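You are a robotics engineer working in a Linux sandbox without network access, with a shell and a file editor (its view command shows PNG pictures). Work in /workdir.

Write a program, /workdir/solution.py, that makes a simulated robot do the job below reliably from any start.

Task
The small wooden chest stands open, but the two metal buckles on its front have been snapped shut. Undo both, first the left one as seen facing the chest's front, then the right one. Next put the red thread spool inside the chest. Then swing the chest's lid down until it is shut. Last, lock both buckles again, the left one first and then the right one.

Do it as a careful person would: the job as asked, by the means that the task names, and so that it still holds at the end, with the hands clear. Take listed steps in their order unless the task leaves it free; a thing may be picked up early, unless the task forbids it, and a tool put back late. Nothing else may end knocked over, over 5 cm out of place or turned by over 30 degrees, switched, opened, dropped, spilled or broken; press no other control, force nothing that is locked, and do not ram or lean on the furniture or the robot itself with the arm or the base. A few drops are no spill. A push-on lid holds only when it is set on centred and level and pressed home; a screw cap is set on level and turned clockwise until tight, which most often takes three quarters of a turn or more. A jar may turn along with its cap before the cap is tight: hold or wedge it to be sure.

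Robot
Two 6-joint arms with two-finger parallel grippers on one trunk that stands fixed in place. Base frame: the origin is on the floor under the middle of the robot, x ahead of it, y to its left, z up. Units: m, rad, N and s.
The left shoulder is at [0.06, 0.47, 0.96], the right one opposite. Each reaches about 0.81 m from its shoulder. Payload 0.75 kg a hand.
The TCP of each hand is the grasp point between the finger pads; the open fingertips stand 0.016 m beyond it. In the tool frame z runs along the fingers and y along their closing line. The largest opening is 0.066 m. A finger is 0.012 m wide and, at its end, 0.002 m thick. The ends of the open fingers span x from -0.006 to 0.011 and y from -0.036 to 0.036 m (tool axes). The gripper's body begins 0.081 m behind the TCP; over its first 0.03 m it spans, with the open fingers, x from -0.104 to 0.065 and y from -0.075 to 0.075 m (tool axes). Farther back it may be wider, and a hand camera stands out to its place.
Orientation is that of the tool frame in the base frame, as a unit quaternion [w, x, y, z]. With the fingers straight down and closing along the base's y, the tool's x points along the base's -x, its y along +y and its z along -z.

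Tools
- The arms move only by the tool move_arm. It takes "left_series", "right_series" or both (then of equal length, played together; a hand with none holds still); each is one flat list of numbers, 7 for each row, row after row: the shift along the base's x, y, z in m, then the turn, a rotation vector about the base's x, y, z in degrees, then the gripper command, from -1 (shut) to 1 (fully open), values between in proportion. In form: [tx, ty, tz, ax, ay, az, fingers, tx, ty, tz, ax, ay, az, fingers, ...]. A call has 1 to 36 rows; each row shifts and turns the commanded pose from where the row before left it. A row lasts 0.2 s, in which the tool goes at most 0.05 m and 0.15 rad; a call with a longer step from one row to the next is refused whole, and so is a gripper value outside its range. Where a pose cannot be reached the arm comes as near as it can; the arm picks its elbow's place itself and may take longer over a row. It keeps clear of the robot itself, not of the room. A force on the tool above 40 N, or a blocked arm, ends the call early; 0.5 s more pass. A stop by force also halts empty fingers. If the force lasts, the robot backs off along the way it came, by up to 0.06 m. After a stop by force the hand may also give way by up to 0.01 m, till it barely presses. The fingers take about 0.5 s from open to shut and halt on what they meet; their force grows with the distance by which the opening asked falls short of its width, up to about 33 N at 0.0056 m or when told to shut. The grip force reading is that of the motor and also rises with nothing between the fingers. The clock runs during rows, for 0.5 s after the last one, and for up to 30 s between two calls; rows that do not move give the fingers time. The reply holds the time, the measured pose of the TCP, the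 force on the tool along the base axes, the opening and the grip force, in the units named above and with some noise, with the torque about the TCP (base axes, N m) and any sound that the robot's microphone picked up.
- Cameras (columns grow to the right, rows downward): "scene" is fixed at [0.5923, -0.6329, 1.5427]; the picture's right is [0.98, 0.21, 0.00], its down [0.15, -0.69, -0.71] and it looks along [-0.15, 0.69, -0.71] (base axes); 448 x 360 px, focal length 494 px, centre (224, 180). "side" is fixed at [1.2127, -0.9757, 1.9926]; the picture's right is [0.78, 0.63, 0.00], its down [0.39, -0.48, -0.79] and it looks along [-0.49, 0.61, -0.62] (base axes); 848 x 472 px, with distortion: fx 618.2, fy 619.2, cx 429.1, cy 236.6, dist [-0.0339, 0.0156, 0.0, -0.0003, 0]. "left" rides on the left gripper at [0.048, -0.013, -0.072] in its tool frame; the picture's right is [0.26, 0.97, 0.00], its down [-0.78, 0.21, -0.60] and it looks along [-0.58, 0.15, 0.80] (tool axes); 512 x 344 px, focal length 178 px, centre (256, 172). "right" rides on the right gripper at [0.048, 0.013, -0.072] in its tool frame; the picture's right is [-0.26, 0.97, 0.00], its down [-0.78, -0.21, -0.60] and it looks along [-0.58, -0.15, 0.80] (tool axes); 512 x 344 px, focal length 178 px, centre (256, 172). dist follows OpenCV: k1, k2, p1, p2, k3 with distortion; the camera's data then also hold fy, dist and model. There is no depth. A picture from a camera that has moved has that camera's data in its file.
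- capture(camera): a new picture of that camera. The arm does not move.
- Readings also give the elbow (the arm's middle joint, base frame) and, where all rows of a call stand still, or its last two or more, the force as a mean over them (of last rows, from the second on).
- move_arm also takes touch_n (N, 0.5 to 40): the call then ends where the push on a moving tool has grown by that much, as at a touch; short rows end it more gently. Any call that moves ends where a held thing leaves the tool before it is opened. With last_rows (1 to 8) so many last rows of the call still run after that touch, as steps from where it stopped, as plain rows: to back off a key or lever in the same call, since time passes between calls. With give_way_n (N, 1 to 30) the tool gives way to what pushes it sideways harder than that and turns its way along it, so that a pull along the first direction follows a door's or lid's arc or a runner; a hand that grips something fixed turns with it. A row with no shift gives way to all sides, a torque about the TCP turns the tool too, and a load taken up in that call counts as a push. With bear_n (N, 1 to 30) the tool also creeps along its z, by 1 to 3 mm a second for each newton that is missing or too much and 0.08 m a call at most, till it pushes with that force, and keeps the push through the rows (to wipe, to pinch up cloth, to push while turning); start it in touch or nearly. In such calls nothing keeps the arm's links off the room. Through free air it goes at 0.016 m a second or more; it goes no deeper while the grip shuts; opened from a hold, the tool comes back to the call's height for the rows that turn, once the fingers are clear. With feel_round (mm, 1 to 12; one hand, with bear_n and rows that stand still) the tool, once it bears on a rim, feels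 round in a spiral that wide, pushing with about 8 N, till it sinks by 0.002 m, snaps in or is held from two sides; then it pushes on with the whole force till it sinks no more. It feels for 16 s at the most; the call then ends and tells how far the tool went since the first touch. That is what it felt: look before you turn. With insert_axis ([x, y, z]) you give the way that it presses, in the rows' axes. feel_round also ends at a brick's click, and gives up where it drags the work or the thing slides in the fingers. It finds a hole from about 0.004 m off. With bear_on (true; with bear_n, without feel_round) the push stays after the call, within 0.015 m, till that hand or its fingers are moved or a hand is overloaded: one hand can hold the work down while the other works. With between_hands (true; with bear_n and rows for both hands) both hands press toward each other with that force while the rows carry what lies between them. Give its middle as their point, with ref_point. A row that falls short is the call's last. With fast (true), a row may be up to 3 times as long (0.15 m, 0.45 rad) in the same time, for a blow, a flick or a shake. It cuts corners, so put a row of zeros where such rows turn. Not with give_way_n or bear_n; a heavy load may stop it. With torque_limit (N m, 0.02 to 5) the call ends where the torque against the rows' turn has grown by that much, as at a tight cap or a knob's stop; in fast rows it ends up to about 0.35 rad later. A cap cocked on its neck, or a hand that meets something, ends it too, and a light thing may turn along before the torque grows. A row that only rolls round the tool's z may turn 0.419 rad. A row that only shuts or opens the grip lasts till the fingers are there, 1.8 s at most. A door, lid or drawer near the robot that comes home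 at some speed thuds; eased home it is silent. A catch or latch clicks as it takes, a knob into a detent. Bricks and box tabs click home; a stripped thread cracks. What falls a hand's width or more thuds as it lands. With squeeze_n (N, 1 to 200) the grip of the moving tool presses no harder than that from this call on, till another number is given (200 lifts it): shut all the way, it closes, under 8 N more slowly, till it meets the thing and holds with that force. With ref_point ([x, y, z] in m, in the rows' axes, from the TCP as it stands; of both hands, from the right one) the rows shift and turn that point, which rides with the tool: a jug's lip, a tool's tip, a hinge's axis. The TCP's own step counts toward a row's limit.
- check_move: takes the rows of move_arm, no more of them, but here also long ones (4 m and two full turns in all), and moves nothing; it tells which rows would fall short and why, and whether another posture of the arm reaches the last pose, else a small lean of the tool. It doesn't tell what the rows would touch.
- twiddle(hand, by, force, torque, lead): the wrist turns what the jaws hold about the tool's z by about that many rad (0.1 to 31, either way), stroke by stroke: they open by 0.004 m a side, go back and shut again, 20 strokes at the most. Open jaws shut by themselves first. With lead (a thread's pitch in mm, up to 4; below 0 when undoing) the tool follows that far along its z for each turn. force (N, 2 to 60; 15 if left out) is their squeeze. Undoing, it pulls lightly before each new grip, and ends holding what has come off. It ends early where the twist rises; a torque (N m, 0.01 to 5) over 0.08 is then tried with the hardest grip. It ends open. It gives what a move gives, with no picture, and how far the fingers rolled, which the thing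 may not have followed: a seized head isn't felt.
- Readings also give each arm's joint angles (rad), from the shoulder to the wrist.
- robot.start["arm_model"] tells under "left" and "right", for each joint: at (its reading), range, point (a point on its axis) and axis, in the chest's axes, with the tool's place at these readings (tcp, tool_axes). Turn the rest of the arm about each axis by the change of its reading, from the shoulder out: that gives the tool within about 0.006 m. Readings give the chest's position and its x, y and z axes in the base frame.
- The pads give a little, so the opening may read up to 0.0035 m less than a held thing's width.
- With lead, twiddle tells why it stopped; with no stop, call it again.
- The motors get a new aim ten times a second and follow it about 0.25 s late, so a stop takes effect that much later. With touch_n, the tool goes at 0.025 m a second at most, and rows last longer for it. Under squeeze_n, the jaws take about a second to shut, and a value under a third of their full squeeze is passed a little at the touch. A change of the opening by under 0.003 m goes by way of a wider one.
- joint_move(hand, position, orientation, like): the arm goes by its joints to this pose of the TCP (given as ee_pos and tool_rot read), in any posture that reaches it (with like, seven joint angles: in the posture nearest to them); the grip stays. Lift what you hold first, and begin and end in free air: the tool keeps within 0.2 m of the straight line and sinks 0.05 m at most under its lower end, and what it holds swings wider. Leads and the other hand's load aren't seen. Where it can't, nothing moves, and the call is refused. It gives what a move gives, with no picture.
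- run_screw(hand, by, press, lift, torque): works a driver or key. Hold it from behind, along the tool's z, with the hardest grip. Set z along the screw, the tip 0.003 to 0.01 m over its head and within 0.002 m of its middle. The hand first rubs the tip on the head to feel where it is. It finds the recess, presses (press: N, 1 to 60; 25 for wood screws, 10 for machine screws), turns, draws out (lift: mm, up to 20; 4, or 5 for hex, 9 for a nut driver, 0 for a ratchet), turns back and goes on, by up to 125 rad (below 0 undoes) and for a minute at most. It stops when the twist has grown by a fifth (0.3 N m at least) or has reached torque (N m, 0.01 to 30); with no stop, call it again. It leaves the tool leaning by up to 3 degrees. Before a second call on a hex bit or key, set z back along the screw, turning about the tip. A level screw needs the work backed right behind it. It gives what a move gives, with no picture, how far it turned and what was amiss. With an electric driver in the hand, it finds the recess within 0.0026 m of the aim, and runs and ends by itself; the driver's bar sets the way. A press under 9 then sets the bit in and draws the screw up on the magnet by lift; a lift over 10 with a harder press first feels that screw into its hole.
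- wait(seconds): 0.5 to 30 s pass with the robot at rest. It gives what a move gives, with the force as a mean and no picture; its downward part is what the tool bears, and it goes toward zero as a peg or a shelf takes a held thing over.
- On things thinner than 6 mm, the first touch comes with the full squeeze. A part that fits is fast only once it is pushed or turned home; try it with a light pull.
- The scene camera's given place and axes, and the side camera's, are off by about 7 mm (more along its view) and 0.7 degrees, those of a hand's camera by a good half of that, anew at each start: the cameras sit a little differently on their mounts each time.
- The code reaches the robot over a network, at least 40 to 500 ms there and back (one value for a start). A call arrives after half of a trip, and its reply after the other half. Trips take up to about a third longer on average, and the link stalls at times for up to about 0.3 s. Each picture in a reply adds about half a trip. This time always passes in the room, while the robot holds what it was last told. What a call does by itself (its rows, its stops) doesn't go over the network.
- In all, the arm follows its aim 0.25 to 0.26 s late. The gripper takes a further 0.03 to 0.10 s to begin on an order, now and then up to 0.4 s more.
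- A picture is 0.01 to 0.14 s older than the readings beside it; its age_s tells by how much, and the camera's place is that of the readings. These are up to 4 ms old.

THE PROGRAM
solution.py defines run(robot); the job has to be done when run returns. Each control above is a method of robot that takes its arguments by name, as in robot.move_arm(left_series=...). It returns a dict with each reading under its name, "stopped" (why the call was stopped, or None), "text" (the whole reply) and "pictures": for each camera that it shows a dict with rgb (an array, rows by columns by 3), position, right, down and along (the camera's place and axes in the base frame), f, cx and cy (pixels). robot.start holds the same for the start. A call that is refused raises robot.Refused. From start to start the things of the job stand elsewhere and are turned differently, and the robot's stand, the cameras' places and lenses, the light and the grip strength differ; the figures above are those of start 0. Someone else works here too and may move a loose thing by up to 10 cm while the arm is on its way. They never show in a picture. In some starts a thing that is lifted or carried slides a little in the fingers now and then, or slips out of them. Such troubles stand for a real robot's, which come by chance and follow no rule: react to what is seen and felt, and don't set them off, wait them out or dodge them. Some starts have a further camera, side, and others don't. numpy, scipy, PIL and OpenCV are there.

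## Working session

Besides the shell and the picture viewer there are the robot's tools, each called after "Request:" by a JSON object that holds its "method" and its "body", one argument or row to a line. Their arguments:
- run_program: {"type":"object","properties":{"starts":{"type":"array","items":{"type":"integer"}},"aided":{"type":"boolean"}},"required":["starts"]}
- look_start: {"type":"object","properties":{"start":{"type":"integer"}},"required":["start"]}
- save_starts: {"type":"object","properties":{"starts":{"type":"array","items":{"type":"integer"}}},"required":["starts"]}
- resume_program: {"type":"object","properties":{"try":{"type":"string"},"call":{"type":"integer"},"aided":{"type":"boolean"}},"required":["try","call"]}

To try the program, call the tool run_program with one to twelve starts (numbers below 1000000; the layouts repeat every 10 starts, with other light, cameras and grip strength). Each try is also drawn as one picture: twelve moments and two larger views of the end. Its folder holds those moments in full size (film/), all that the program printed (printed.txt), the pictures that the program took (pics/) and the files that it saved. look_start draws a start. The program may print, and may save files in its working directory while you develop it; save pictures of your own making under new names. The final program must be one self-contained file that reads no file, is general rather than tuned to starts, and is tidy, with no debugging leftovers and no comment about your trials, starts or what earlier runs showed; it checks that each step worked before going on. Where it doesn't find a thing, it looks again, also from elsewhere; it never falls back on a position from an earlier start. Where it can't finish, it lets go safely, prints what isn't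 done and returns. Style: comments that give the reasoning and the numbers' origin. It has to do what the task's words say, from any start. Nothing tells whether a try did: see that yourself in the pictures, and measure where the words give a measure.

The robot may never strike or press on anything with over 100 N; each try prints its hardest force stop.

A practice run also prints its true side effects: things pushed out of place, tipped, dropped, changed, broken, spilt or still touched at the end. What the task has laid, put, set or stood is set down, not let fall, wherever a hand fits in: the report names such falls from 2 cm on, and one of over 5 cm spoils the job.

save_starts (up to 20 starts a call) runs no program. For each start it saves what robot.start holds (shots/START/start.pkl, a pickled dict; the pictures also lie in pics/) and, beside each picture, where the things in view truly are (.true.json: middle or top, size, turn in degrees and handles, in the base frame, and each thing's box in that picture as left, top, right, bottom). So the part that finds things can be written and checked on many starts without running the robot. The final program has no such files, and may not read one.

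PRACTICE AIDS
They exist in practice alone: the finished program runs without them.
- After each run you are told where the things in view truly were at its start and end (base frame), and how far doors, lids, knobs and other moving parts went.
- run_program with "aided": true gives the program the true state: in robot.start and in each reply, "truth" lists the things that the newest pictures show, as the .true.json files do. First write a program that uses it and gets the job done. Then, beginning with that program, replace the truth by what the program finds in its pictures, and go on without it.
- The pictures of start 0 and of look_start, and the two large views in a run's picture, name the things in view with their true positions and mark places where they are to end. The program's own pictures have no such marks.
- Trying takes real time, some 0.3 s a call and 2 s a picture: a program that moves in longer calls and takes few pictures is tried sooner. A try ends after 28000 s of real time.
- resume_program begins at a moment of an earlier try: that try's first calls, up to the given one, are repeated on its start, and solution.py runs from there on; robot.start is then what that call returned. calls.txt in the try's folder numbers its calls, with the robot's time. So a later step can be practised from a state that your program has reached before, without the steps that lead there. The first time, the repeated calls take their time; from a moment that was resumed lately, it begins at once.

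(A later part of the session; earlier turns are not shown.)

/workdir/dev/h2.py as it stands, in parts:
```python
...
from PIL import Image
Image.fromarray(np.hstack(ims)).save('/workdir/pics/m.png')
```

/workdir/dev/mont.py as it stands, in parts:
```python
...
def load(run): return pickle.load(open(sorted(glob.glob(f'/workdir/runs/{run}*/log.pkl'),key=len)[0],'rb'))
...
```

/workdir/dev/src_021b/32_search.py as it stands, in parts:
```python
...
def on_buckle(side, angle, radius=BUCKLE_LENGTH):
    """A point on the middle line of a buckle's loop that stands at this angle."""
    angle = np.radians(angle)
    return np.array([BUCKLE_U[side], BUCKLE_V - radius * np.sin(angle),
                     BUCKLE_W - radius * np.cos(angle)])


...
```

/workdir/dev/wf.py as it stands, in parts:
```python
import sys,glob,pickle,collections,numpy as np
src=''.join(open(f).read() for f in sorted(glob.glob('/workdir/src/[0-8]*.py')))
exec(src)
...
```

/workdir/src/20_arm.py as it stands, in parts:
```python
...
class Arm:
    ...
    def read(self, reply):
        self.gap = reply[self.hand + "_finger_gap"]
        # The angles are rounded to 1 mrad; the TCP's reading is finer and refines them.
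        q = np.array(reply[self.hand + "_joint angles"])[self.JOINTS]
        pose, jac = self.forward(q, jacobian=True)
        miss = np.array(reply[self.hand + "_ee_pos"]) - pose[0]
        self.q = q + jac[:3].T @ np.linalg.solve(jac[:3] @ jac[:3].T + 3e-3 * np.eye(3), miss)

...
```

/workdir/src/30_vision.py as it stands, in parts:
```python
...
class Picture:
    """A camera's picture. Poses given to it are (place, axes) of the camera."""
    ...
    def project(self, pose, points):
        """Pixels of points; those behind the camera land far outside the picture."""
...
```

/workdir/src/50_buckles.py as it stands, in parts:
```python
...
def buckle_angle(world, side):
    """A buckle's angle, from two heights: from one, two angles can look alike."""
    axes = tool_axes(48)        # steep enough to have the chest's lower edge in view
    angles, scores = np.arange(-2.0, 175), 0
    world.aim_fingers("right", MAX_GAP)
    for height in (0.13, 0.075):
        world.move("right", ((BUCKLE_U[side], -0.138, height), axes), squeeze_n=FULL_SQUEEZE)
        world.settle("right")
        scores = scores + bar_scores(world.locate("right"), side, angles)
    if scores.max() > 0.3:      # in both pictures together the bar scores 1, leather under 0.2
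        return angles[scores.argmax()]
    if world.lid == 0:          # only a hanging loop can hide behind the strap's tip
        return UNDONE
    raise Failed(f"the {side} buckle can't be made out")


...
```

Request:
{"method": "run_program", "body": {
  "starts": [50,57,59,60,61,62,63,68],
  "aided": true
}}

```text
start 50: the program ran to its end; ended at 778 s after 485 calls; force stops 0; side effects: chest was pushed out of place; clover key charm was pushed out of place; picture: runs/023_start50/film.png
truly, at the start (base frame, m): left chest buckle middle [0.382, 0.023, 0.842], turned to 170.0 degrees (shut 170.0, open 0.0); right chest buckle middle [0.617, -0.212, 0.842], turned to 170.0 degrees (shut 170.0, open 0.0); thread spool middle [0.439, -0.073, 0.781], turned -19.0 degrees; wooden chest middle [0.565, -0.029, 0.833], turned -45.0 degrees; chest lid middle [0.65, 0.056, 0.992], turned to 95.0 degrees (shut 0.0, open 95.0); sponge middle [0.46, 0.544, 1.029]; water jug middle [0.346, 0.714, 1.085], turned 155.0 degrees; top right pine drawer middle [0.525, 0.592, 0.872], slid to 0.0 (shut 0.0, open 0.3); left lid strap middle [0.52, 0.154, 1.039], turned to 88.0 degrees (shut 0.0, open -100.0); spray bottle trigger middle [0.582, 0.8, 1.238], turned to -0.0 degrees (shut 0.0, open 20.0)
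truly, at the end (base frame, m): left chest buckle middle [0.48, 0.118, 0.837], turned to 131.6 degrees (shut 170.0, open 0.0); right chest buckle middle [0.623, -0.183, 0.81], turned to 5.8 degrees (shut 170.0, open 0.0); thread spool middle [0.645, -0.085, 0.893], turned -21.0 degrees; wooden chest middle [0.641, 0.007, 0.833], turned -66.0 degrees; chest lid middle [0.641, 0.007, 0.932], turned to -0.0 degrees (shut 0.0, open 95.0); left lid strap middle [0.48, 0.119, 0.862], turned to -14.9 degrees (shut 0.0, open -100.0); left chest handle middle [0.529, 0.198, 0.841], turned to -6.4 degrees (shut -50.0, open 78.0); sponge middle [0.46, 0.544, 1.029]; water jug middle [0.346, 0.714, 1.085], turned 155.0 degrees; notions box middle [0.629, 0.031, 0.793], turned -66.0 degrees; notions box lid middle [0.682, -0.09, 0.863], turned -67.0 degrees; tile bead middle [0.712, 0.181, 0.797], turned -70.0 degrees; oval bead middle [0.708, 0.206, 0.798], turned -88.0 degrees; flower bead middle [0.717, 0.215, 0.803], turned -18.0 degrees; wooden typewriter shape middle [0.735, 0.15, 0.792], turned -27.0 degrees; right lid strap middle [0.623, -0.183, 0.861], turned to -1.6 degrees (shut 0.0, open -100.0)
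truly, parts that move: left chest buckle turns from 170 (shut) to 0 (open) degrees: 170 at the start, 2.3 to 170 on the way, 131.6 at the end; right chest buckle turns from 170 (shut) to 0 (open) degrees: 170 at the start, 5.8 to 170 on the way, 5.8 at the end; chest lid turns from 0 (shut) to 95 (open) degrees: 95 at the start, -0 to 95 on the way, -0 at the end; top right pine drawer slides from 0 (shut) to 300 (open) mm: 0 at the start, 0 to 0 on the way, 0 at the end; left lid strap turns from 0 (shut) to -100 (open) degrees: 88 at the start, -29 to 88.4 on the way, -14.9 at the end; spray bottle trigger turns from 0 (shut) to 20 (open) degrees: -0 at the start, -0 to -0 on the way, -0 at the end; left chest handle turns from -50 (shut) to 78 (open) degrees: -0.2 at the start, -6.4 to -0.2 on the way, -6.4 at the end; right chest handle turns from -50 (shut) to 78 (open) degrees: -50 at the start, -50 to -50 on the way, -50 at the end
Stopped: the right arm can't reach [0.5 0.1 0.8].
Not done: lock the left buckle, lock the right buckle.

start 57: the program ran to its end; ended at 356 s after 220 calls; force stops 0; side effects: none; picture: runs/023_start57/film.png
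truly, at the start (base frame, m): left chest buckle middle [0.382, 0.023, 0.842], turned to 170.0 degrees (shut 170.0, open 0.0); right chest buckle middle [0.617, -0.212, 0.842], turned to 170.0 degrees (shut 170.0, open 0.0); thread spool middle [0.552, -0.205, 0.781], turned 58.0 degrees; wooden chest middle [0.565, -0.029, 0.833], turned -45.0 degrees; chest lid middle [0.65, 0.056, 0.992], turned to 95.0 degrees (shut 0.0, open 95.0); sponge middle [0.46, 0.544, 1.029]; water jug middle [0.346, 0.714, 1.085], turned 155.0 degrees; top right pine drawer middle [0.525, 0.592, 0.872], slid to 0.0 (shut 0.0, open 0.3); left lid strap middle [0.52, 0.154, 1.039], turned to 88.0 degrees (shut 0.0, open -100.0); spray bottle trigger middle [0.582, 0.8, 1.238], turned to -0.0 degrees (shut 0.0, open 20.0); spray bottle middle [0.615, 0.785, 1.148], turned -25.0 degrees
truly, at the end (base frame, m): left chest buckle middle [0.381, 0.018, 0.842], turned to 170.0 degrees (shut 170.0, open 0.0); right chest buckle middle [0.62, -0.214, 0.842], turned to 169.9 degrees (shut 170.0, open 0.0); thread spool middle [0.605, -0.114, 0.893], turned 59.0 degrees; wooden chest middle [0.566, -0.031, 0.833], turned -44.0 degrees; chest lid middle [0.566, -0.031, 0.932], turned to -0.0 degrees (shut 0.0, open 95.0); right lid strap middle [0.622, -0.212, 0.861], turned to -0.3 degrees (shut 0.0, open -100.0); sponge middle [0.46, 0.544, 1.029]; water jug middle [0.346, 0.714, 1.085], turned 155.0 degrees; notions box lid middle [0.643, -0.105, 0.863], turned -44.0 degrees; right chest handle middle [0.695, -0.192, 0.829], turned to -50.0 degrees (shut -50.0, open 78.0); notions box middle [0.548, -0.013, 0.793], turned -44.0 degrees; left lid strap middle [0.383, 0.02, 0.861], turned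 to 0.4 degrees (shut 0.0, open -100.0); top right pine drawer middle [0.525, 0.592, 0.872], slid to 0.0 (shut 0.0, open 0.3)
truly, parts that move: left chest buckle turns from 170 (shut) to 0 (open) degrees: 170 at the start, 1 to 170 on the way, 170 at the end; right chest buckle turns from 170 (shut) to 0 (open) degrees: 170 at the start, 1.9 to 170 on the way, 169.9 at the end; chest lid turns from 0 (shut) to 95 (open) degrees: 95 at the start, -0 to 95 on the way, -0 at the end; top right pine drawer slides from 0 (shut) to 300 (open) mm: 0 at the start, 0 to 0 on the way, 0 at the end; left lid strap turns from 0 (shut) to -100 (open) degrees: 88 at the start, -17 to 88.4 on the way, 0.4 at the end; spray bottle trigger turns from 0 (shut) to 20 (open) degrees: -0 at the start, -0 to -0 on the way, -0 at the end; left chest handle turns from -50 (shut) to 78 (open) degrees: -0.2 at the start, -2.8 to -0.2 on the way, -2.8 at the end; right chest handle turns from -50 (shut) to 78 (open) degrees: -50 at the start, -50 to -50 on the way, -50 at the end
The job is done.

start 59: the program ran to its end; ended at 585 s after 442 calls; force stops 0; side effects: clover key charm was pushed out of place; chest was pushed out of place; picture: runs/023_start59/film.png
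truly, at the start (base frame, m): left chest buckle middle [0.382, 0.023, 0.842], turned to 170.0 degrees (shut 170.0, open 0.0); right chest buckle middle [0.617, -0.212, 0.842], turned to 170.0 degrees (shut 170.0, open 0.0); thread spool middle [0.419, -0.071, 0.781], turned 122.0 degrees; wooden chest middle [0.565, -0.029, 0.833], turned -45.0 degrees; chest lid middle [0.65, 0.056, 0.992], turned to 95.0 degrees (shut 0.0, open 95.0); sponge middle [0.46, 0.544, 1.029]; water jug middle [0.346, 0.714, 1.085], turned 155.0 degrees; top right pine drawer middle [0.525, 0.592, 0.872], slid to 0.0 (shut 0.0, open 0.3); left lid strap middle [0.52, 0.154, 1.039], turned to 88.0 degrees (shut 0.0, open -100.0); kettle switch middle [0.227, 0.881, 1.051], turned to 0.0 degrees (shut 0.0, open 14.0); spray bottle trigger middle [0.582, 0.8, 1.238], turned to -0.0 degrees (shut 0.0, open 20.0); spray bottle middle [0.615, 0.785, 1.148], turned -25.0 degrees
truly, at the end (base frame, m): left chest buckle middle [0.476, 0.115, 0.838], turned to 138.4 degrees (shut 170.0, open 0.0); right chest buckle middle [0.623, -0.183, 0.81], turned to 2.1 degrees (shut 170.0, open 0.0); thread spool middle [0.642, -0.087, 0.893], turned 98.0 degrees; wooden chest middle [0.637, 0.006, 0.833], turned -65.0 degrees; chest lid middle [0.637, 0.006, 0.932], turned to -0.0 degrees (shut 0.0, open 95.0); left lid strap middle [0.475, 0.116, 0.862], turned to -13.9 degrees (shut 0.0, open -100.0); sponge middle [0.46, 0.544, 1.029]; water jug middle [0.346, 0.714, 1.085], turned 155.0 degrees; right lid strap middle [0.622, -0.184, 0.861], turned to -2.2 degrees (shut 0.0, open -100.0); notions box lid middle [0.68, -0.091, 0.863], turned -66.0 degrees; left chest handle middle [0.522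, 0.196, 0.842], turned to -5.1 degrees (shut -50.0, open 78.0); notions box middle [0.624, 0.03, 0.793], turned -65.0 degrees; right chest handle middle [0.699, -0.191, 0.829], turned to -50.0 degrees (shut -50.0, open 78.0); top right pine drawer middle [0.525, 0.592, 0.872], slid to 0.0 (shut 0.0, open 0.3); wooden typewriter shape middle [0.732, 0.15, 0.792], turned -26.0 degrees
truly, parts that move: left chest buckle turns from 170 (shut) to 0 (open) degrees: 170 at the start, -0 to 170 on the way, 138.4 at the end; right chest buckle turns from 170 (shut) to 0 (open) degrees: 170 at the start, -0 to 170 on the way, 2.1 at the end; chest lid turns from 0 (shut) to 95 (open) degrees: 95 at the start, -0 to 95 on the way, -0 at the end; top right pine drawer slides from 0 (shut) to 300 (open) mm: 0 at the start, 0 to 0 on the way, 0 at the end; left lid strap turns from 0 (shut) to -100 (open) degrees: 88 at the start, -36 to 88.5 on the way, -13.9 at the end; kettle switch turns from 0 (shut) to 14 (open) degrees: 0 at the start, 0 to 0 on the way, 0 at the end; spray bottle trigger turns from 0 (shut) to 20 (open) degrees: -0 at the start, -0 to -0 on the way, -0 at the end; left chest handle turns from -50 (shut) to 78 (open) degrees: -0.2 at the start, -5.1 to -0.2 on the way, -5.1 at the end
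Stopped: the right arm can't reach [0.4 0.1 1. ].
Not done: lock the left buckle, lock the right buckle.

start 60: the program ran to its end; ended at 503 s after 262 calls; force stops 0; side effects: none; picture: runs/023_start60/film.png
truly, at the start (base frame, m): left chest buckle middle [0.382, 0.023, 0.842], turned to 170.0 degrees (shut 170.0, open 0.0); right chest buckle middle [0.617, -0.212, 0.842], turned to 170.0 degrees (shut 170.0, open 0.0); thread spool middle [0.439, -0.073, 0.781], turned -19.0 degrees; wooden chest middle [0.565, -0.029, 0.833], turned -45.0 degrees; chest lid middle [0.65, 0.056, 0.992], turned to 95.0 degrees (shut 0.0, open 95.0); sponge middle [0.46, 0.544, 1.029]; water jug middle [0.346, 0.714, 1.085], turned 155.0 degrees; top right pine drawer middle [0.525, 0.592, 0.872], slid to 0.0 (shut 0.0, open 0.3); left lid strap middle [0.52, 0.154, 1.039], turned to 88.0 degrees (shut 0.0, open -100.0); spray bottle trigger middle [0.582, 0.8, 1.238], turned to -0.0 degrees (shut 0.0, open 20.0)
truly, at the end (base frame, m): left chest buckle middle [0.385, 0.028, 0.842], turned to 170.0 degrees (shut 170.0, open 0.0); right chest buckle middle [0.618, -0.21, 0.842], turned to 169.9 degrees (shut 170.0, open 0.0); thread spool middle [0.607, -0.111, 0.893], turned 0.0 degrees; wooden chest middle [0.568, -0.026, 0.833], turned -46.0 degrees; chest lid middle [0.569, -0.025, 0.932], turned to -0.0 degrees (shut 0.0, open 95.0); right lid strap middle [0.62, -0.208, 0.861], turned to -0.1 degrees (shut 0.0, open -100.0); sponge middle [0.46, 0.544, 1.029]; notions box lid middle [0.644, -0.102, 0.863], turned -46.0 degrees; water jug middle [0.346, 0.714, 1.085], turned 155.0 degrees; right chest handle middle [0.694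, -0.191, 0.829], turned to -50.0 degrees (shut -50.0, open 78.0); notions box middle [0.551, -0.007, 0.793], turned -46.0 degrees; left lid strap middle [0.387, 0.03, 0.861], turned to 0.5 degrees (shut 0.0, open -100.0); top right pine drawer middle [0.525, 0.592, 0.872], slid to 0.0 (shut 0.0, open 0.3)
truly, parts that move: left chest buckle turns from 170 (shut) to 0 (open) degrees: 170 at the start, 0.9 to 170 on the way, 170 at the end; right chest buckle turns from 170 (shut) to 0 (open) degrees: 170 at the start, -0 to 170 on the way, 169.9 at the end; chest lid turns from 0 (shut) to 95 (open) degrees: 95 at the start, -0 to 95 on the way, -0 at the end; top right pine drawer slides from 0 (shut) to 300 (open) mm: 0 at the start, 0 to 0 on the way, 0 at the end; left lid strap turns from 0 (shut) to -100 (open) degrees: 88 at the start, -32.9 to 88.4 on the way, 0.5 at the end; spray bottle trigger turns from 0 (shut) to 20 (open) degrees: -0 at the start, -0 to -0 on the way, -0 at the end; left chest handle turns from -50 (shut) to 78 (open) degrees: -0.2 at the start, -4.7 to -0.2 on the way, -4.7 at the end; right chest handle turns from -50 (shut) to 78 (open) degrees: -50 at the start, -50 to -50 on the way, -50 at the end
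The job is done.

start 61: the program ran to its end; ended at 335 s after 211 calls; force stops 0; side effects: none; picture: runs/023_start61/film.png
truly, at the start (base frame, m): left chest buckle middle [0.417, 0.059, 0.842], turned to 170.0 degrees (shut 170.0, open 0.0); right chest buckle middle [0.652, -0.177, 0.842], turned to 170.0 degrees (shut 170.0, open 0.0); thread spool middle [0.537, -0.122, 0.781], turned -174.0 degrees; wooden chest middle [0.601, 0.007, 0.833], turned -45.0 degrees; chest lid middle [0.685, 0.091, 0.992], turned to 95.0 degrees (shut 0.0, open 95.0); sponge middle [0.495, 0.58, 1.029]; water jug middle [0.382, 0.75, 1.085], turned 155.0 degrees; left lid strap middle [0.555, 0.19, 1.039], turned to 88.0 degrees (shut 0.0, open -100.0); top right pine drawer middle [0.56, 0.628, 0.872], slid to 0.0 (shut 0.0, open 0.3)
truly, at the end (base frame, m): left chest buckle middle [0.42, 0.066, 0.842], turned to 170.0 degrees (shut 170.0, open 0.0); right chest buckle middle [0.651, -0.174, 0.842], turned to 169.9 degrees (shut 170.0, open 0.0); thread spool middle [0.64, -0.072, 0.893], turned 175.0 degrees; wooden chest middle [0.603, 0.01, 0.833], turned -46.0 degrees; chest lid middle [0.603, 0.011, 0.932], turned to -0.0 degrees (shut 0.0, open 95.0); right lid strap middle [0.652, -0.173, 0.861], turned to -0.3 degrees (shut 0.0, open -100.0); notions box lid middle [0.677, -0.066, 0.863], turned -46.0 degrees; sponge middle [0.495, 0.58, 1.029]; right chest handle middle [0.726, -0.156, 0.829], turned to -50.0 degrees (shut -50.0, open 78.0); water jug middle [0.382, 0.75, 1.085], turned 155.0 degrees; notions box middle [0.586, 0.029, 0.793], turned -46.0 degrees; left lid strap middle [0.423, 0.068, 0.861], turned to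 0.5 degrees (shut 0.0, open -100.0); top right pine drawer middle [0.56, 0.628, 0.872], slid to 0.0 (shut 0.0, open 0.3)
truly, parts that move: left chest buckle turns from 170 (shut) to 0 (open) degrees: 170 at the start, -0 to 170 on the way, 170 at the end; right chest buckle turns from 170 (shut) to 0 (open) degrees: 170 at the start, -0 to 170 on the way, 169.9 at the end; chest lid turns from 0 (shut) to 95 (open) degrees: 95 at the start, -0 to 95 on the way, -0 at the end; left lid strap turns from 0 (shut) to -100 (open) degrees: 88 at the start, -55.5 to 88.4 on the way, 0.5 at the end; top right pine drawer slides from 0 (shut) to 300 (open) mm: 0 at the start, 0 to 0 on the way, 0 at the end; left chest handle turns from -50 (shut) to 78 (open) degrees: -0.2 at the start, -2.9 to -0.2 on the way, -2.9 at the end; right chest handle turns from -50 (shut) to 78 (open) degrees: -50 at the start, -50 to -50 on the way, -50 at the end; right lid strap turns from 0 (shut) to -100 (open) degrees: 88 at the start, -29.1 to 88.4 on the way, -0.3 at the end
The job is done.

start 62: the program ran to its end; ended at 377 s after 234 calls; force stops 0; side effects: none; picture: runs/023_start62/film.png
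truly, at the start (base frame, m): left chest buckle middle [0.415, 0.063, 0.842], turned to 170.0 degrees (shut 170.0, open 0.0); right chest buckle middle [0.651, -0.172, 0.842], turned to 170.0 degrees (shut 170.0, open 0.0); thread spool middle [0.519, -0.078, 0.781], turned -67.0 degrees; wooden chest middle [0.598, 0.012, 0.833], turned -45.0 degrees; chest lid middle [0.683, 0.096, 0.992], turned to 95.0 degrees (shut 0.0, open 95.0); sponge middle [0.46, 0.544, 1.029]; water jug middle [0.346, 0.714, 1.085], turned 155.0 degrees; left lid strap middle [0.552, 0.194, 1.039], turned to 88.0 degrees (shut 0.0, open -100.0); top right pine drawer middle [0.525, 0.592, 0.872], slid to 0.0 (shut 0.0, open 0.3); kettle switch middle [0.227, 0.881, 1.051], turned to 0.0 degrees (shut 0.0, open 14.0); spray bottle trigger middle [0.582, 0.8, 1.238], turned to -0.0 degrees (shut 0.0, open 20.0)
truly, at the end (base frame, m): left chest buckle middle [0.416, 0.065, 0.842], turned to 170.0 degrees (shut 170.0, open 0.0); right chest buckle middle [0.651, -0.171, 0.842], turned to 169.9 degrees (shut 170.0, open 0.0); thread spool middle [0.639, -0.072, 0.893], turned -78.0 degrees; wooden chest middle [0.6, 0.013, 0.833], turned -45.0 degrees; chest lid middle [0.6, 0.013, 0.932], turned to -0.0 degrees (shut 0.0, open 95.0); right lid strap middle [0.653, -0.169, 0.861], turned to 0.1 degrees (shut 0.0, open -100.0); sponge middle [0.46, 0.544, 1.029]; water jug middle [0.346, 0.714, 1.085], turned 155.0 degrees; notions box lid middle [0.676, -0.062, 0.863], turned -45.0 degrees; right chest handle middle [0.726, -0.151, 0.829], turned to -50.0 degrees (shut -50.0, open 78.0); notions box middle [0.582, 0.031, 0.793], turned -45.0 degrees; left lid strap middle [0.418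, 0.067, 0.861], turned to 0.6 degrees (shut 0.0, open -100.0); top right pine drawer middle [0.525, 0.592, 0.872], slid to 0.0 (shut 0.0, open 0.3); kettle switch middle [0.227, 0.881, 1.051], turned to 0.0 degrees (shut 0.0, open 14.0)
truly, parts that move: left chest buckle turns from 170 (shut) to 0 (open) degrees: 170 at the start, 3.2 to 170 on the way, 170 at the end; right chest buckle turns from 170 (shut) to 0 (open) degrees: 170 at the start, 2.1 to 170 on the way, 169.9 at the end; chest lid turns from 0 (shut) to 95 (open) degrees: 95 at the start, -0 to 95 on the way, -0 at the end; left lid strap turns from 0 (shut) to -100 (open) degrees: 88 at the start, -16.5 to 88.4 on the way, 0.6 at the end; top right pine drawer slides from 0 (shut) to 300 (open) mm: 0 at the start, 0 to 0 on the way, 0 at the end; kettle switch turns from 0 (shut) to 14 (open) degrees: 0 at the start, 0 to 0 on the way, 0 at the end; spray bottle trigger turns from 0 (shut) to 20 (open) degrees: -0 at the start, -0 to -0 on the way, -0 at the end; left chest handle turns from -50 (shut) to 78 (open) degrees: -0.2 at the start, -2.7 to -0.2 on the way, -2.7 at the end
The job is done.

start 63: the program ran to its end; ended at 373 s after 237 calls; force stops 0; side effects: none; picture: runs/023_start63/film.png
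truly, at the start (base frame, m): left chest buckle middle [0.347, 0.129, 0.842], turned to 170.0 degrees (shut 170.0, open 0.0); right chest buckle middle [0.588, -0.101, 0.842], turned to 170.0 degrees (shut 170.0, open 0.0); thread spool middle [0.373, -0.012, 0.781], turned -82.0 degrees; wooden chest middle [0.532, 0.081, 0.833], turned -44.0 degrees; chest lid middle [0.615, 0.167, 0.992], turned to 95.0 degrees (shut 0.0, open 95.0); left lid strap middle [0.482, 0.263, 1.039], turned to 88.0 degrees (shut 0.0, open -100.0); left chest handle middle [0.355, 0.215, 0.845], turned to -0.2 degrees (shut -50.0, open 78.0)
truly, at the end (base frame, m): left chest buckle middle [0.348, 0.126, 0.842], turned to 170.0 degrees (shut 170.0, open 0.0); right chest buckle middle [0.589, -0.103, 0.842], turned to 169.9 degrees (shut 170.0, open 0.0); thread spool middle [0.575, -0.003, 0.893], turned -73.0 degrees; wooden chest middle [0.533, 0.079, 0.833], turned -43.0 degrees; chest lid middle [0.533, 0.079, 0.932], turned to -0.0 degrees (shut 0.0, open 95.0); right lid strap middle [0.591, -0.101, 0.861], turned to 0.6 degrees (shut 0.0, open -100.0); sponge middle [0.389, 0.615, 1.029]; notions box lid middle [0.611, 0.006, 0.863], turned -44.0 degrees; right chest handle middle [0.664, -0.081, 0.829], turned to -50.0 degrees (shut -50.0, open 78.0); water jug middle [0.276, 0.785, 1.085], turned 155.0 degrees; notions box middle [0.514, 0.097, 0.793], turned -43.0 degrees; left lid strap middle [0.35, 0.128, 0.861], turned to 0.4 degrees (shut 0.0, open -100.0); top right pine drawer middle [0.454, 0.663, 0.872], slid to 0.0 (shut 0.0, open 0.3); left chest handle middle [0.355, 0.212, 0.843], turned to -3.6 degrees (shut -50.0, open 78.0)
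truly, parts that move: left chest buckle turns from 170 (shut) to 0 (open) degrees: 170 at the start, -0 to 170 on the way, 170 at the end; right chest buckle turns from 170 (shut) to 0 (open) degrees: 170 at the start, -0 to 170 on the way, 169.9 at the end; chest lid turns from 0 (shut) to 95 (open) degrees: 95 at the start, -0 to 95 on the way, -0 at the end; left lid strap turns from 0 (shut) to -100 (open) degrees: 88 at the start, -45.4 to 89.1 on the way, 0.4 at the end; left chest handle turns from -50 (shut) to 78 (open) degrees: -0.2 at the start, -3.6 to -0.2 on the way, -3.6 at the end; top right pine drawer slides from 0 (shut) to 300 (open) mm: 0 at the start, 0 to 0 on the way, 0 at the end; right chest handle turns from -50 (shut) to 78 (open) degrees: -50 at the start, -50 to -50 on the way, -50 at the end; right lid strap turns from 0 (shut) to -100 (open) degrees: 88 at the start, -30.1 to 89.1 on the way, 0.6 at the end
The job is done.

start 68: the program ran to its end; ended at 339 s after 215 calls; force stops 0; side effects: none; picture: runs/023_start68/film.png
truly, at the start (base frame, m): left chest buckle middle [0.311, 0.094, 0.842], turned to 170.0 degrees (shut 170.0, open 0.0); right chest buckle middle [0.546, -0.142, 0.842], turned to 170.0 degrees (shut 170.0, open 0.0); thread spool middle [0.38, -0.025, 0.781], turned -173.0 degrees; wooden chest middle [0.495, 0.042, 0.833], turned -45.0 degrees; chest lid middle [0.579, 0.127, 0.992], turned to 95.0 degrees (shut 0.0, open 95.0); sponge middle [0.389, 0.615, 1.029]; left lid strap middle [0.449, 0.225, 1.039], turned to 88.0 degrees (shut 0.0, open -100.0); water jug middle [0.276, 0.785, 1.085], turned 155.0 degrees; top right pine drawer middle [0.454, 0.663, 0.872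], slid to 0.0 (shut 0.0, open 0.3); left chest handle middle [0.32, 0.18, 0.845], turned to -0.2 degrees (shut -50.0, open 78.0); notions box lid middle [0.571, -0.033, 0.863], turned -45.0 degrees
truly, at the end (base frame, m): left chest buckle middle [0.312, 0.093, 0.842], turned to 170.0 degrees (shut 170.0, open 0.0); right chest buckle middle [0.548, -0.142, 0.842], turned to 169.9 degrees (shut 170.0, open 0.0); thread spool middle [0.533, -0.041, 0.893], turned -163.0 degrees; wooden chest middle [0.496, 0.042, 0.833], turned -45.0 degrees; chest lid middle [0.496, 0.042, 0.932], turned to -0.0 degrees (shut 0.0, open 95.0); right lid strap middle [0.55, -0.14, 0.861], turned to 0.1 degrees (shut 0.0, open -100.0); sponge middle [0.389, 0.615, 1.029]; notions box lid middle [0.572, -0.033, 0.863], turned -45.0 degrees; right chest handle middle [0.623, -0.121, 0.829], turned to -50.0 degrees (shut -50.0, open 78.0); water jug middle [0.276, 0.785, 1.085], turned 155.0 degrees; notions box middle [0.478, 0.06, 0.793], turned -45.0 degrees; top right pine drawer middle [0.454, 0.663, 0.872], slid to 0.0 (shut 0.0, open 0.3); left lid strap middle [0.314, 0.095, 0.861], turned to 0.6 degrees (shut 0.0, open -100.0); left chest handle middle [0.321, 0.179, 0.843], turned to -2.9 degrees (shut -50.0, open 78.0)
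truly, parts that move: left chest buckle turns from 170 (shut) to 0 (open) degrees: 170 at the start, 3.1 to 170 on the way, 170 at the end; right chest buckle turns from 170 (shut) to 0 (open) degrees: 170 at the start, -0 to 170 on the way, 169.9 at the end; chest lid turns from 0 (shut) to 95 (open) degrees: 95 at the start, -0 to 95 on the way, -0 at the end; left lid strap turns from 0 (shut) to -100 (open) degrees: 88 at the start, -19.3 to 88.6 on the way, 0.6 at the end; top right pine drawer slides from 0 (shut) to 300 (open) mm: 0 at the start, 0 to 0 on the way, 0 at the end; left chest handle turns from -50 (shut) to 78 (open) degrees: -0.2 at the start, -2.9 to -0.2 on the way, -2.9 at the end; right chest handle turns from -50 (shut) to 78 (open) degrees: -50 at the start, -50 to -50 on the way, -50 at the end; right lid strap turns from 0 (shut) to -100 (open) degrees: 88 at the start, -33.7 to 88.6 on the way, 0.1 at the end
The job is done.
```

```bash
cd /workdir && grep -H BIAS runs/023_*/dbg.txt; for s in 50 59; do echo == $s; sed -n '/BIAS/,$p' runs/023_start$s/dbg.txt | grep -E '  = |heard|pinch|FAILED|right tip|left tip' | grep -v 'buckle_angle right tip .* [67][0-9]\.[0-9]*\]' | cut -c1-150 | sed 's/ S\[.*//' | head -64; done
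```

```text
runs/023_start50/dbg.txt:BIAS -14 0
runs/023_start57/dbg.txt:BIAS 0 5
runs/023_start59/dbg.txt:BIAS -14 0
runs/023_start60/dbg.txt:BIAS 19 5
runs/023_start61/dbg.txt:BIAS 0 5
runs/023_start62/dbg.txt:BIAS 0 5
runs/023_start63/dbg.txt:BIAS 19 5
runs/023_start68/dbg.txt:BIAS 0 5
== 50
  = swing_lid to 51.9
28 c89 t163 lid_angle right tip [  99.7 -219.7  222.2] gap 59.8 | L=32 LB=3 LLS=41 RB=6 RLS=46 C(0.565 -0.029 -45)
  = lid_angle [] 33.0
  = swing_lid to 62.9
30 c93 t173 lid_angle right tip [  99.5 -220.5  218.2] gap 59.8 | L=40 LB=3 LLS=41 RB=6 RLS=42 C(0.565 -0.029 -45)
  = lid_angle [] 41.0
32 c96 t182 take_right_strap right tip [174.4 -78.2 223.4] gap 49.4 | L=42 LB=3 LLS=41 RB=6 RLS=42 C(0.565 -0.029 -45)
      pinch at [175.6 -32.6 199. ] gap 27.1
33 c118 t231 lid_angle right tip [  98.6 -219.2  225.8] gap 66.0 | L=-0 LB=3 LLS=-10 RB=6 RLS=-6 C(0.566 -0.028 -45)
  = lid_angle [] 0.0
35 c121 t240 swing_buckle right tip [-166.7 -189.8  230.5] gap 66.0 | L=-0 LB=3 LLS=-10 RB=6 RLS=-6 C(0.566 -0.028 -45)
36 c123 t243 buckle_angle right tip [-169.1 -137.9  129.6] gap 66.0 | L=-0 LB=3 LLS=-10 RB=6 RLS=-6 C(0.566 -0.028 -45)
  = buckle_angle ['left'] 0.0
38 c127 t249 line_up right tip [-167.6 -103.1   48.3] gap 50.1 | L=-0 LB=3 LLS=-10 RB=6 RLS=-6 C(0.566 -0.028 -45)
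      pinch at [-167.6  -88.2   41.8] gap 37.6
  = pull_loop ['left', 0.0, 118.0, 0.0] False
39 c134 t261 buckle_angle right tip [-166.5 -135.6  135.8] gap 65.8 | L=-0 LB=125 LLS=-16 RB=6 RLS=-6 C(0.567 -0.028 -45)
40 c136 t263 buckle_angle right tip [-164.2 -137.4   73. ] gap 65.8 | L=-0 LB=125 LLS=-16 RB=6 RLS=-6 C(0.567 -0.028 -45)
  = buckle_angle ['left'] 0.0
41 c138 t266 line_up right tip [-169.5 -102.3   48.5] gap 50.0 | L=-0 LB=125 LLS=-16 RB=6 RLS=-6 C(0.567 -0.028 -45)
      pinch at [-167.9  -88.    41.3] gap 25.9
  = pull_loop ['left', 0.0, 118.0, 0.0] True
42 c144 t278 buckle_angle right tip [-166.9 -134.2  134.8] gap 65.7 | L=-0 LB=130 LLS=-15 RB=6 RLS=-6 C(0.568 -0.027 -46)
43 c146 t280 buckle_angle right tip [-166.1 -137.6   74. ] gap 65.7 | L=-0 LB=130 LLS=-15 RB=6 RLS=-6 C(0.568 -0.027 -46)
  = buckle_angle ['left'] 0.0
44 c148 t283 line_up right tip [-166.4 -102.8   47.6] gap 49.5 | L=-0 LB=130 LLS=-15 RB=6 RLS=-6 C(0.568 -0.027 -46)
      pinch at [-167.9  -87.3   40.6] gap 26.1
  = pull_loop ['left', 0.0, 118.0, 0.002] True
45 c154 t293 buckle_angle right tip [-166.2 -135.2  133. ] gap 65.6 | L=-0 LB=131 LLS=-15 RB=6 RLS=-6 C(0.570 -0.026 -46)
  = buckle_angle ['left'] 0.0
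47 c158 t298 line_up right tip [-167.1 -100.3   46.8] gap 49.9 | L=-0 LB=131 LLS=-15 RB=6 RLS=-6 C(0.570 -0.026 -46)
      pinch at [-168.2  -85.5   41. ] gap 26.1
  = pull_loop ['left', 0.0, 118.0, 0.003] True
48 c164 t310 buckle_angle right tip [-165.5 -136.5  134. ] gap 65.9 | L=-0 LB=131 LLS=-15 RB=6 RLS=-6 C(0.572 -0.024 -47)
  = buckle_angle ['left'] 0.0
50 c168 t315 line_up right tip [-167.6  -99.4   47.2] gap 49.9 | L=-0 LB=131 LLS=-15 RB=6 RLS=-6 C(0.572 -0.024 -47)
      pinch at [-169.5  -88.4   38.5] gap 21.8
  = pull_loop ['left', 0.0, 118.0, 0.005] True
51 c176 t327 buckle_angle right tip [-167.9 -137.   134.5] gap 66.1 | L=-0 LB=131 LLS=-15 RB=6 RLS=-5 C(0.574 -0.023 -48)
  = buckle_angle ['left'] 0.0
53 c180 t332 line_up right tip [-166.   -97.2   46.8] gap 49.9 | L=-0 LB=131 LLS=-15 RB=6 RLS=-5 C(0.574 -0.023 -48)
      pinch at [-169.   -82.7   41.2] gap 26.3
  = pull_loop ['left', 0.0, 118.0, 0.006] True
54 c186 t343 buckle_angle right tip [-168.1 -137.2  133.5] gap 66.0 | L=-0 LB=132 LLS=-15 RB=6 RLS=-5 C(0.578 -0.020 -49)
  = buckle_angle ['left'] 0.0
56 c190 t348 line_up right tip [-166.2  -98.3   46.4] gap 50.0 | L=-0 LB=132 LLS=-15 RB=6 RLS=-5 C(0.578 -0.020 -49)
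      pinch at [-168.2  -83.6   41.3] gap 26.3
  = pull_loop ['left', 0.0, 118.0, 0.006] True
57 c196 t359 buckle_angle right tip [-166.2 -136.1  134.4] gap 65.8 | L=-0 LB=132 LLS=-15 RB=6 RLS=-5 C(0.581 -0.018 -50)
  = buckle_angle ['left'] 0.0
59 c200 t364 line_up right tip [-165.5  -99.4   46.9] gap 50.0 | L=-0 LB=132 LLS=-15 RB=6 RLS=-5 C(0.581 -0.018 -50)
      pinch at [-168.8  -83.1   40.8] gap 26.2
  = pull_loop ['left', 0.0, 118.0, 0.006] True
60 c206 t375 buckle_angle right tip [-167.9 -136.   133.6] gap 66.2 | L=-0 LB=132 LLS=-15 RB=6 RLS=-4 C(0.585 -0.016 -51)
61 c208 t377 buckle_angle right tip [-166.6 -139.    76. ] gap 66.2 | L=-0 LB=132 LLS=-15 RB=6 RLS=-4 C(0.585 -0.016 -51)
  = buckle_angle ['left'] 0.0
   FAILED the left buckle doesn't go all the way ['<module>', 'run', 'run', 'persist', 'swing_buckle']
62 c213 t383 check_chest right tip [ -51.  -190.8  207.6] gap 66.2 | L=-0 LB=132 LLS=-15 RB=6 RLS=-4 C(0.585 -0.016 -51)
63 c215 t386 swing_buckle right tip [-164.2 -189.6  231.6] gap 66.2 | L=-0 LB=132 LLS=-15 RB=6 RLS=-4 C(0.585 -0.016 -51)
64 c217 t389 buckle_angle right tip [-164.6 -138.5  130.6] gap 66.2 | L=-0 LB=132 LLS=-15 RB=6 RLS=-4 C(0.585 -0.016 -51)
  = buckle_angle ['left'] 0.0
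66 c221 t394 line_up right tip [-163.7 -104.2   48.1] gap 50.0 | L=-0 LB=132 LLS=-15 RB=6 RLS=-4 C(0.585 -0.016 -51)
      pinch at [-167.3  -89.2   41. ] gap 26.0
  = pull_loop ['left', 0.0, 118.0, 0.0] True
== 59
  = swing_lid to 51.9
29 c93 t145 lid_angle right tip [ 100.3 -220.5  220.7] gap 60.3 | L=32 LB=1 LLS=41 RB=2 RLS=46 C(0.565 -0.028 -45)
  = lid_angle [] 33.0
  = swing_lid to 62.9
31 c97 t154 lid_angle right tip [ 100.  -220.6  218.4] gap 60.3 | L=38 LB=1 LLS=41 RB=2 RLS=43 C(0.565 -0.028 -45)
  = lid_angle [] 39.0
33 c100 t161 take_right_strap right tip [174.4 -83.6 218.5] gap 49.9 | L=41 LB=1 LLS=40 RB=2 RLS=43 C(0.565 -0.028 -45)
      pinch at [176.5 -36.8 191.2] gap 28.1
   ! 114 move_arm withdraw t 193.9 ['heard: thud']
34 c121 t204 lid_angle right tip [  98.1 -220.4  224.7] gap 65.3 | L=-0 LB=1 LLS=-11 RB=2 RLS=-8 C(0.566 -0.027 -46)
  = lid_angle [] 0.0
36 c124 t213 swing_buckle right tip [-166.7 -191.9  229.4] gap 65.3 | L=-0 LB=1 LLS=-11 RB=2 RLS=-8 C(0.566 -0.027 -46)
37 c126 t215 buckle_angle right tip [-168.4 -139.7  129. ] gap 65.3 | L=-0 LB=1 LLS=-11 RB=2 RLS=-8 C(0.566 -0.027 -46)
  = buckle_angle ['left'] 0.0
39 c130 t219 line_up right tip [-168.5 -106.4   46.4] gap 49.3 | L=-0 LB=1 LLS=-11 RB=2 RLS=-8 C(0.566 -0.027 -46)
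      pinch at [-167.   -89.2   43.1] gap 37.5
  = pull_loop ['left', 0.0, 118.0, 0.0] False
40 c139 t231 buckle_angle right tip [-167.2 -138.2  132.6] gap 66.3 | L=-0 LB=116 LLS=-16 RB=2 RLS=-8 C(0.567 -0.026 -46)
  = buckle_angle ['left'] 0.0
42 c143 t235 line_up right tip [-166.  -105.5   46.6] gap 49.9 | L=-0 LB=116 LLS=-16 RB=2 RLS=-8 C(0.567 -0.026 -46)
      pinch at [-166.6  -90.2   40.2] gap 30.5
  = pull_loop ['left', 0.0, 118.0, 0.0] True
43 c149 t244 buckle_angle right tip [-165.9 -137.4  131.7] gap 65.9 | L=-0 LB=116 LLS=-16 RB=2 RLS=-7 C(0.567 -0.026 -46)
  = buckle_angle ['left'] 0.0
45 c153 t247 line_up right tip [-167.1 -103.2   47.2] gap 50.2 | L=-0 LB=116 LLS=-16 RB=2 RLS=-7 C(0.567 -0.026 -46)
      pinch at [-167.5  -87.8   40.3] gap 30.7
  = pull_loop ['left', 0.0, 118.0, 0.002] True
46 c159 t256 buckle_angle right tip [-166.2 -138.2  131.2] gap 66.1 | L=-0 LB=115 LLS=-16 RB=2 RLS=-7 C(0.569 -0.024 -46)
  = buckle_angle ['left'] 0.0
48 c163 t260 line_up right tip [-164.8 -101.1   47.5] gap 50.1 | L=-0 LB=115 LLS=-16 RB=2 RLS=-7 C(0.569 -0.024 -46)
      pinch at [-168.1  -86.3   40.7] gap 30.7
  = pull_loop ['left', 0.0, 118.0, 0.003] True
49 c169 t268 buckle_angle right tip [-165.6 -137.   130.7] gap 65.4 | L=-0 LB=114 LLS=-16 RB=2 RLS=-7 C(0.571 -0.023 -47)
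  = buckle_angle ['left'] 0.0
51 c173 t272 line_up right tip [-166.1 -101.3   45.8] gap 49.6 | L=-0 LB=114 LLS=-16 RB=2 RLS=-7 C(0.571 -0.023 -47)
      pinch at [-168.5  -84.    44. ] gap 30.7
  = pull_loop ['left', 0.0, 118.0, 0.005] True
52 c180 t281 buckle_angle right tip [-164.9 -136.3  131.4] gap 66.0 | L=-0 LB=117 LLS=-16 RB=2 RLS=-6 C(0.574 -0.020 -48)
53 c182 t283 buckle_angle right tip [-167.4 -139.3   74. ] gap 66.0 | L=-0 LB=117 LLS=-16 RB=2 RLS=-6 C(0.574 -0.020 -48)
  = buckle_angle ['left'] 0.0
54 c184 t285 line_up right tip [-165.8  -98.9   47.2] gap 50.1 | L=-0 LB=117 LLS=-16 RB=2 RLS=-6 C(0.574 -0.020 -48)
      pinch at [-168.4  -84.2   40.9] gap 30.8
  = pull_loop ['left', 0.0, 118.0, 0.006] True
55 c190 t294 buckle_angle right tip [-162.9 -136.5  131.3] gap 65.8 | L=-0 LB=116 LLS=-16 RB=2 RLS=-6 C(0.578 -0.018 -49)
  = buckle_angle ['left'] 0.0
57 c194 t297 line_up right tip [-165.2  -98.4   47.4] gap 49.6 | L=-0 LB=116 LLS=-16 RB=2 RLS=-6 C(0.578 -0.018 -49)
      pinch at [-168.7  -82.8   41.3] gap 30.9
  = pull_loop ['left', 0.0, 118.0, 0.006] True
58 c200 t305 buckle_angle right tip [-168.4 -137.2  131.7] gap 65.6 | L=-0 LB=116 LLS=-16 RB=2 RLS=-6 C(0.581 -0.016 -51)
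  = buckle_angle ['left'] 0.0
60 c204 t309 line_up right tip [-164.7  -98.6   48.1] gap 49.6 | L=-0 LB=116 LLS=-16 RB=2 RLS=-6 C(0.581 -0.016 -51)
      pinch at [-169.1  -82.3   41.8] gap 30.6
  = pull_loop ['left', 0.0, 118.0, 0.006] True
61 c210 t317 buckle_angle right tip [-168.2 -136.5  131.3] gap 65.5 | L=-0 LB=116 LLS=-16 RB=2 RLS=-5 C(0.586 -0.013 -52)
  = buckle_angle ['left'] 0.0
   FAILED the left buckle doesn't go all the way ['<module>', 'run', 'run', 'persist', 'swing_buckle']
63 c217 t324 check_chest right tip [ -50.8 -191.8  204.1] gap 65.5 | L=-0 LB=116 LLS=-16 RB=2 RLS=-5 C(0.586 -0.013 -52)
64 c219 t326 swing_buckle right tip [-164.7 -189.9  231.8] gap 65.5 | L=-0 LB=116 LLS=-16 RB=2 RLS=-5 C(0.586 -0.013 -52)
65 c221 t329 buckle_angle right tip [-166.5 -139.4  131.6] gap 65.5 | L=-0 LB=116 LLS=-16 RB=2 RLS=-5 C(0.586 -0.013 -52)
  = buckle_angle ['left'] 0.0
67 c225 t332 line_up right tip [-161.4 -103.3   49.2] gap 49.6 | L=-0 LB=116 LLS=-16 RB=2 RLS=-5 C(0.586 -0.013 -52)
      pinch at [-169.3  -91.4   40.5] gap 21.6
  = pull_loop ['left', 0.0, 118.0, 0.0] True
68 c232 t342 buckle_angle right tip [-161.5 -137.2  130.7] gap 65.8 | L=-0 LB=118 LLS=-16 RB=2 RLS=-5 C(0.587 -0.013 -52)
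```

```bash
cd /workdir && export OMP_NUM_THREADS=1 && cat > dev/cr.py <<'E'
# crops round a buckle: cr.py side run:tag ...
import sys,glob,pickle,numpy as np
exec(''.join(open(f).read() for f in sorted(glob.glob('/workdir/src/[0-8]*.py'))))
T=[];C={}
for a in sys.argv[2:]:
    r,t=a.split(':')
    if r not in C: C[r]=dict(pickle.load(open(glob.glob('/workdir/runs/%s/log.pkl'%r)[0],'rb')))
    d=C[r][t];p=Picture(d['pictures']['right']);c=p.project(d['pose'],on_buckle(sys.argv[1],90,0.008)).astype(int)
    im=cv2.getRectSubPix(p.rgb,(100,110),(float(c[0]),float(c[1])));im=cv2.resize(im,None,fx=3,fy=3,interpolation=cv2.INTER_CUBIC)
    cv2.putText(im,a[4:],(4,16),0,.5,(255,255,0),1);T.append(im)
while len(T)%4: T.append(T[0]*0)
cv2.imwrite('/workdir/pics/m.png',np.vstack([np.hstack(T[i:i+4]) for i in range(0,len(T),4)])[...,::-1])
E
python3 dev/cr.py left 023_start50:36 023_start50:37 023_start50:39 023_start50:40 023_start59:37 023_start59:38 023_start59:40 023_start59:41
for d in runs/018_* runs/02[0-3]_*; do echo -n "$(basename $d | sed 's/_start/:/') "; grep -E 'lid_angle right tip' $d/dbg.txt | tail -1 | sed -E 's/.*LLS=([0-9-]+).*RLS=([0-9-]+).*/\1,\2/' | tr '\n' ' '; done; echo
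```

```text
018:20 -3,-4 018:21 -4,-5 018:22 -3,-5 018:23 0,-4 018:24 -1,-2 018:25 -2,-3 018:26 -4,-3 018:27 -1,-4 018:28 -6,-3 018:29 0,-3 020:30 -2,-4 020:31 -0,-6 020:32 0,-5 020:33 020:34 -1,-6 020:35 -6,-3 020:36 -4,-2 020:37 -5,-5 020:38 020:39 1,-7 020:43 -1,-6 020:48 -7,-2 021:33 -2,-3 021:38 -6,-3 021:40 -4,-6 021:41 -2,-5 021:42 -3,-4 021:44 -9,-8 021:45 -3,-5 021:46 -6,-6 021:47 -3,-6 021:49 0,-5 021:53 0,-3 021:58 0,-3 022:44 -3,-5 022:50 90,94 022:51 -1,-8 022:52 -1,-5 022:54 -1,-6 022:55 -1,-8 022:56 -1,-4 022:57 90,96 023:50 -10,-6 023:57 0,-6 023:59 -11,-8 023:60 0,-6 023:61 0,-5 023:62 0,-8 023:63 -0,-6 023:68 -1,-4 
```

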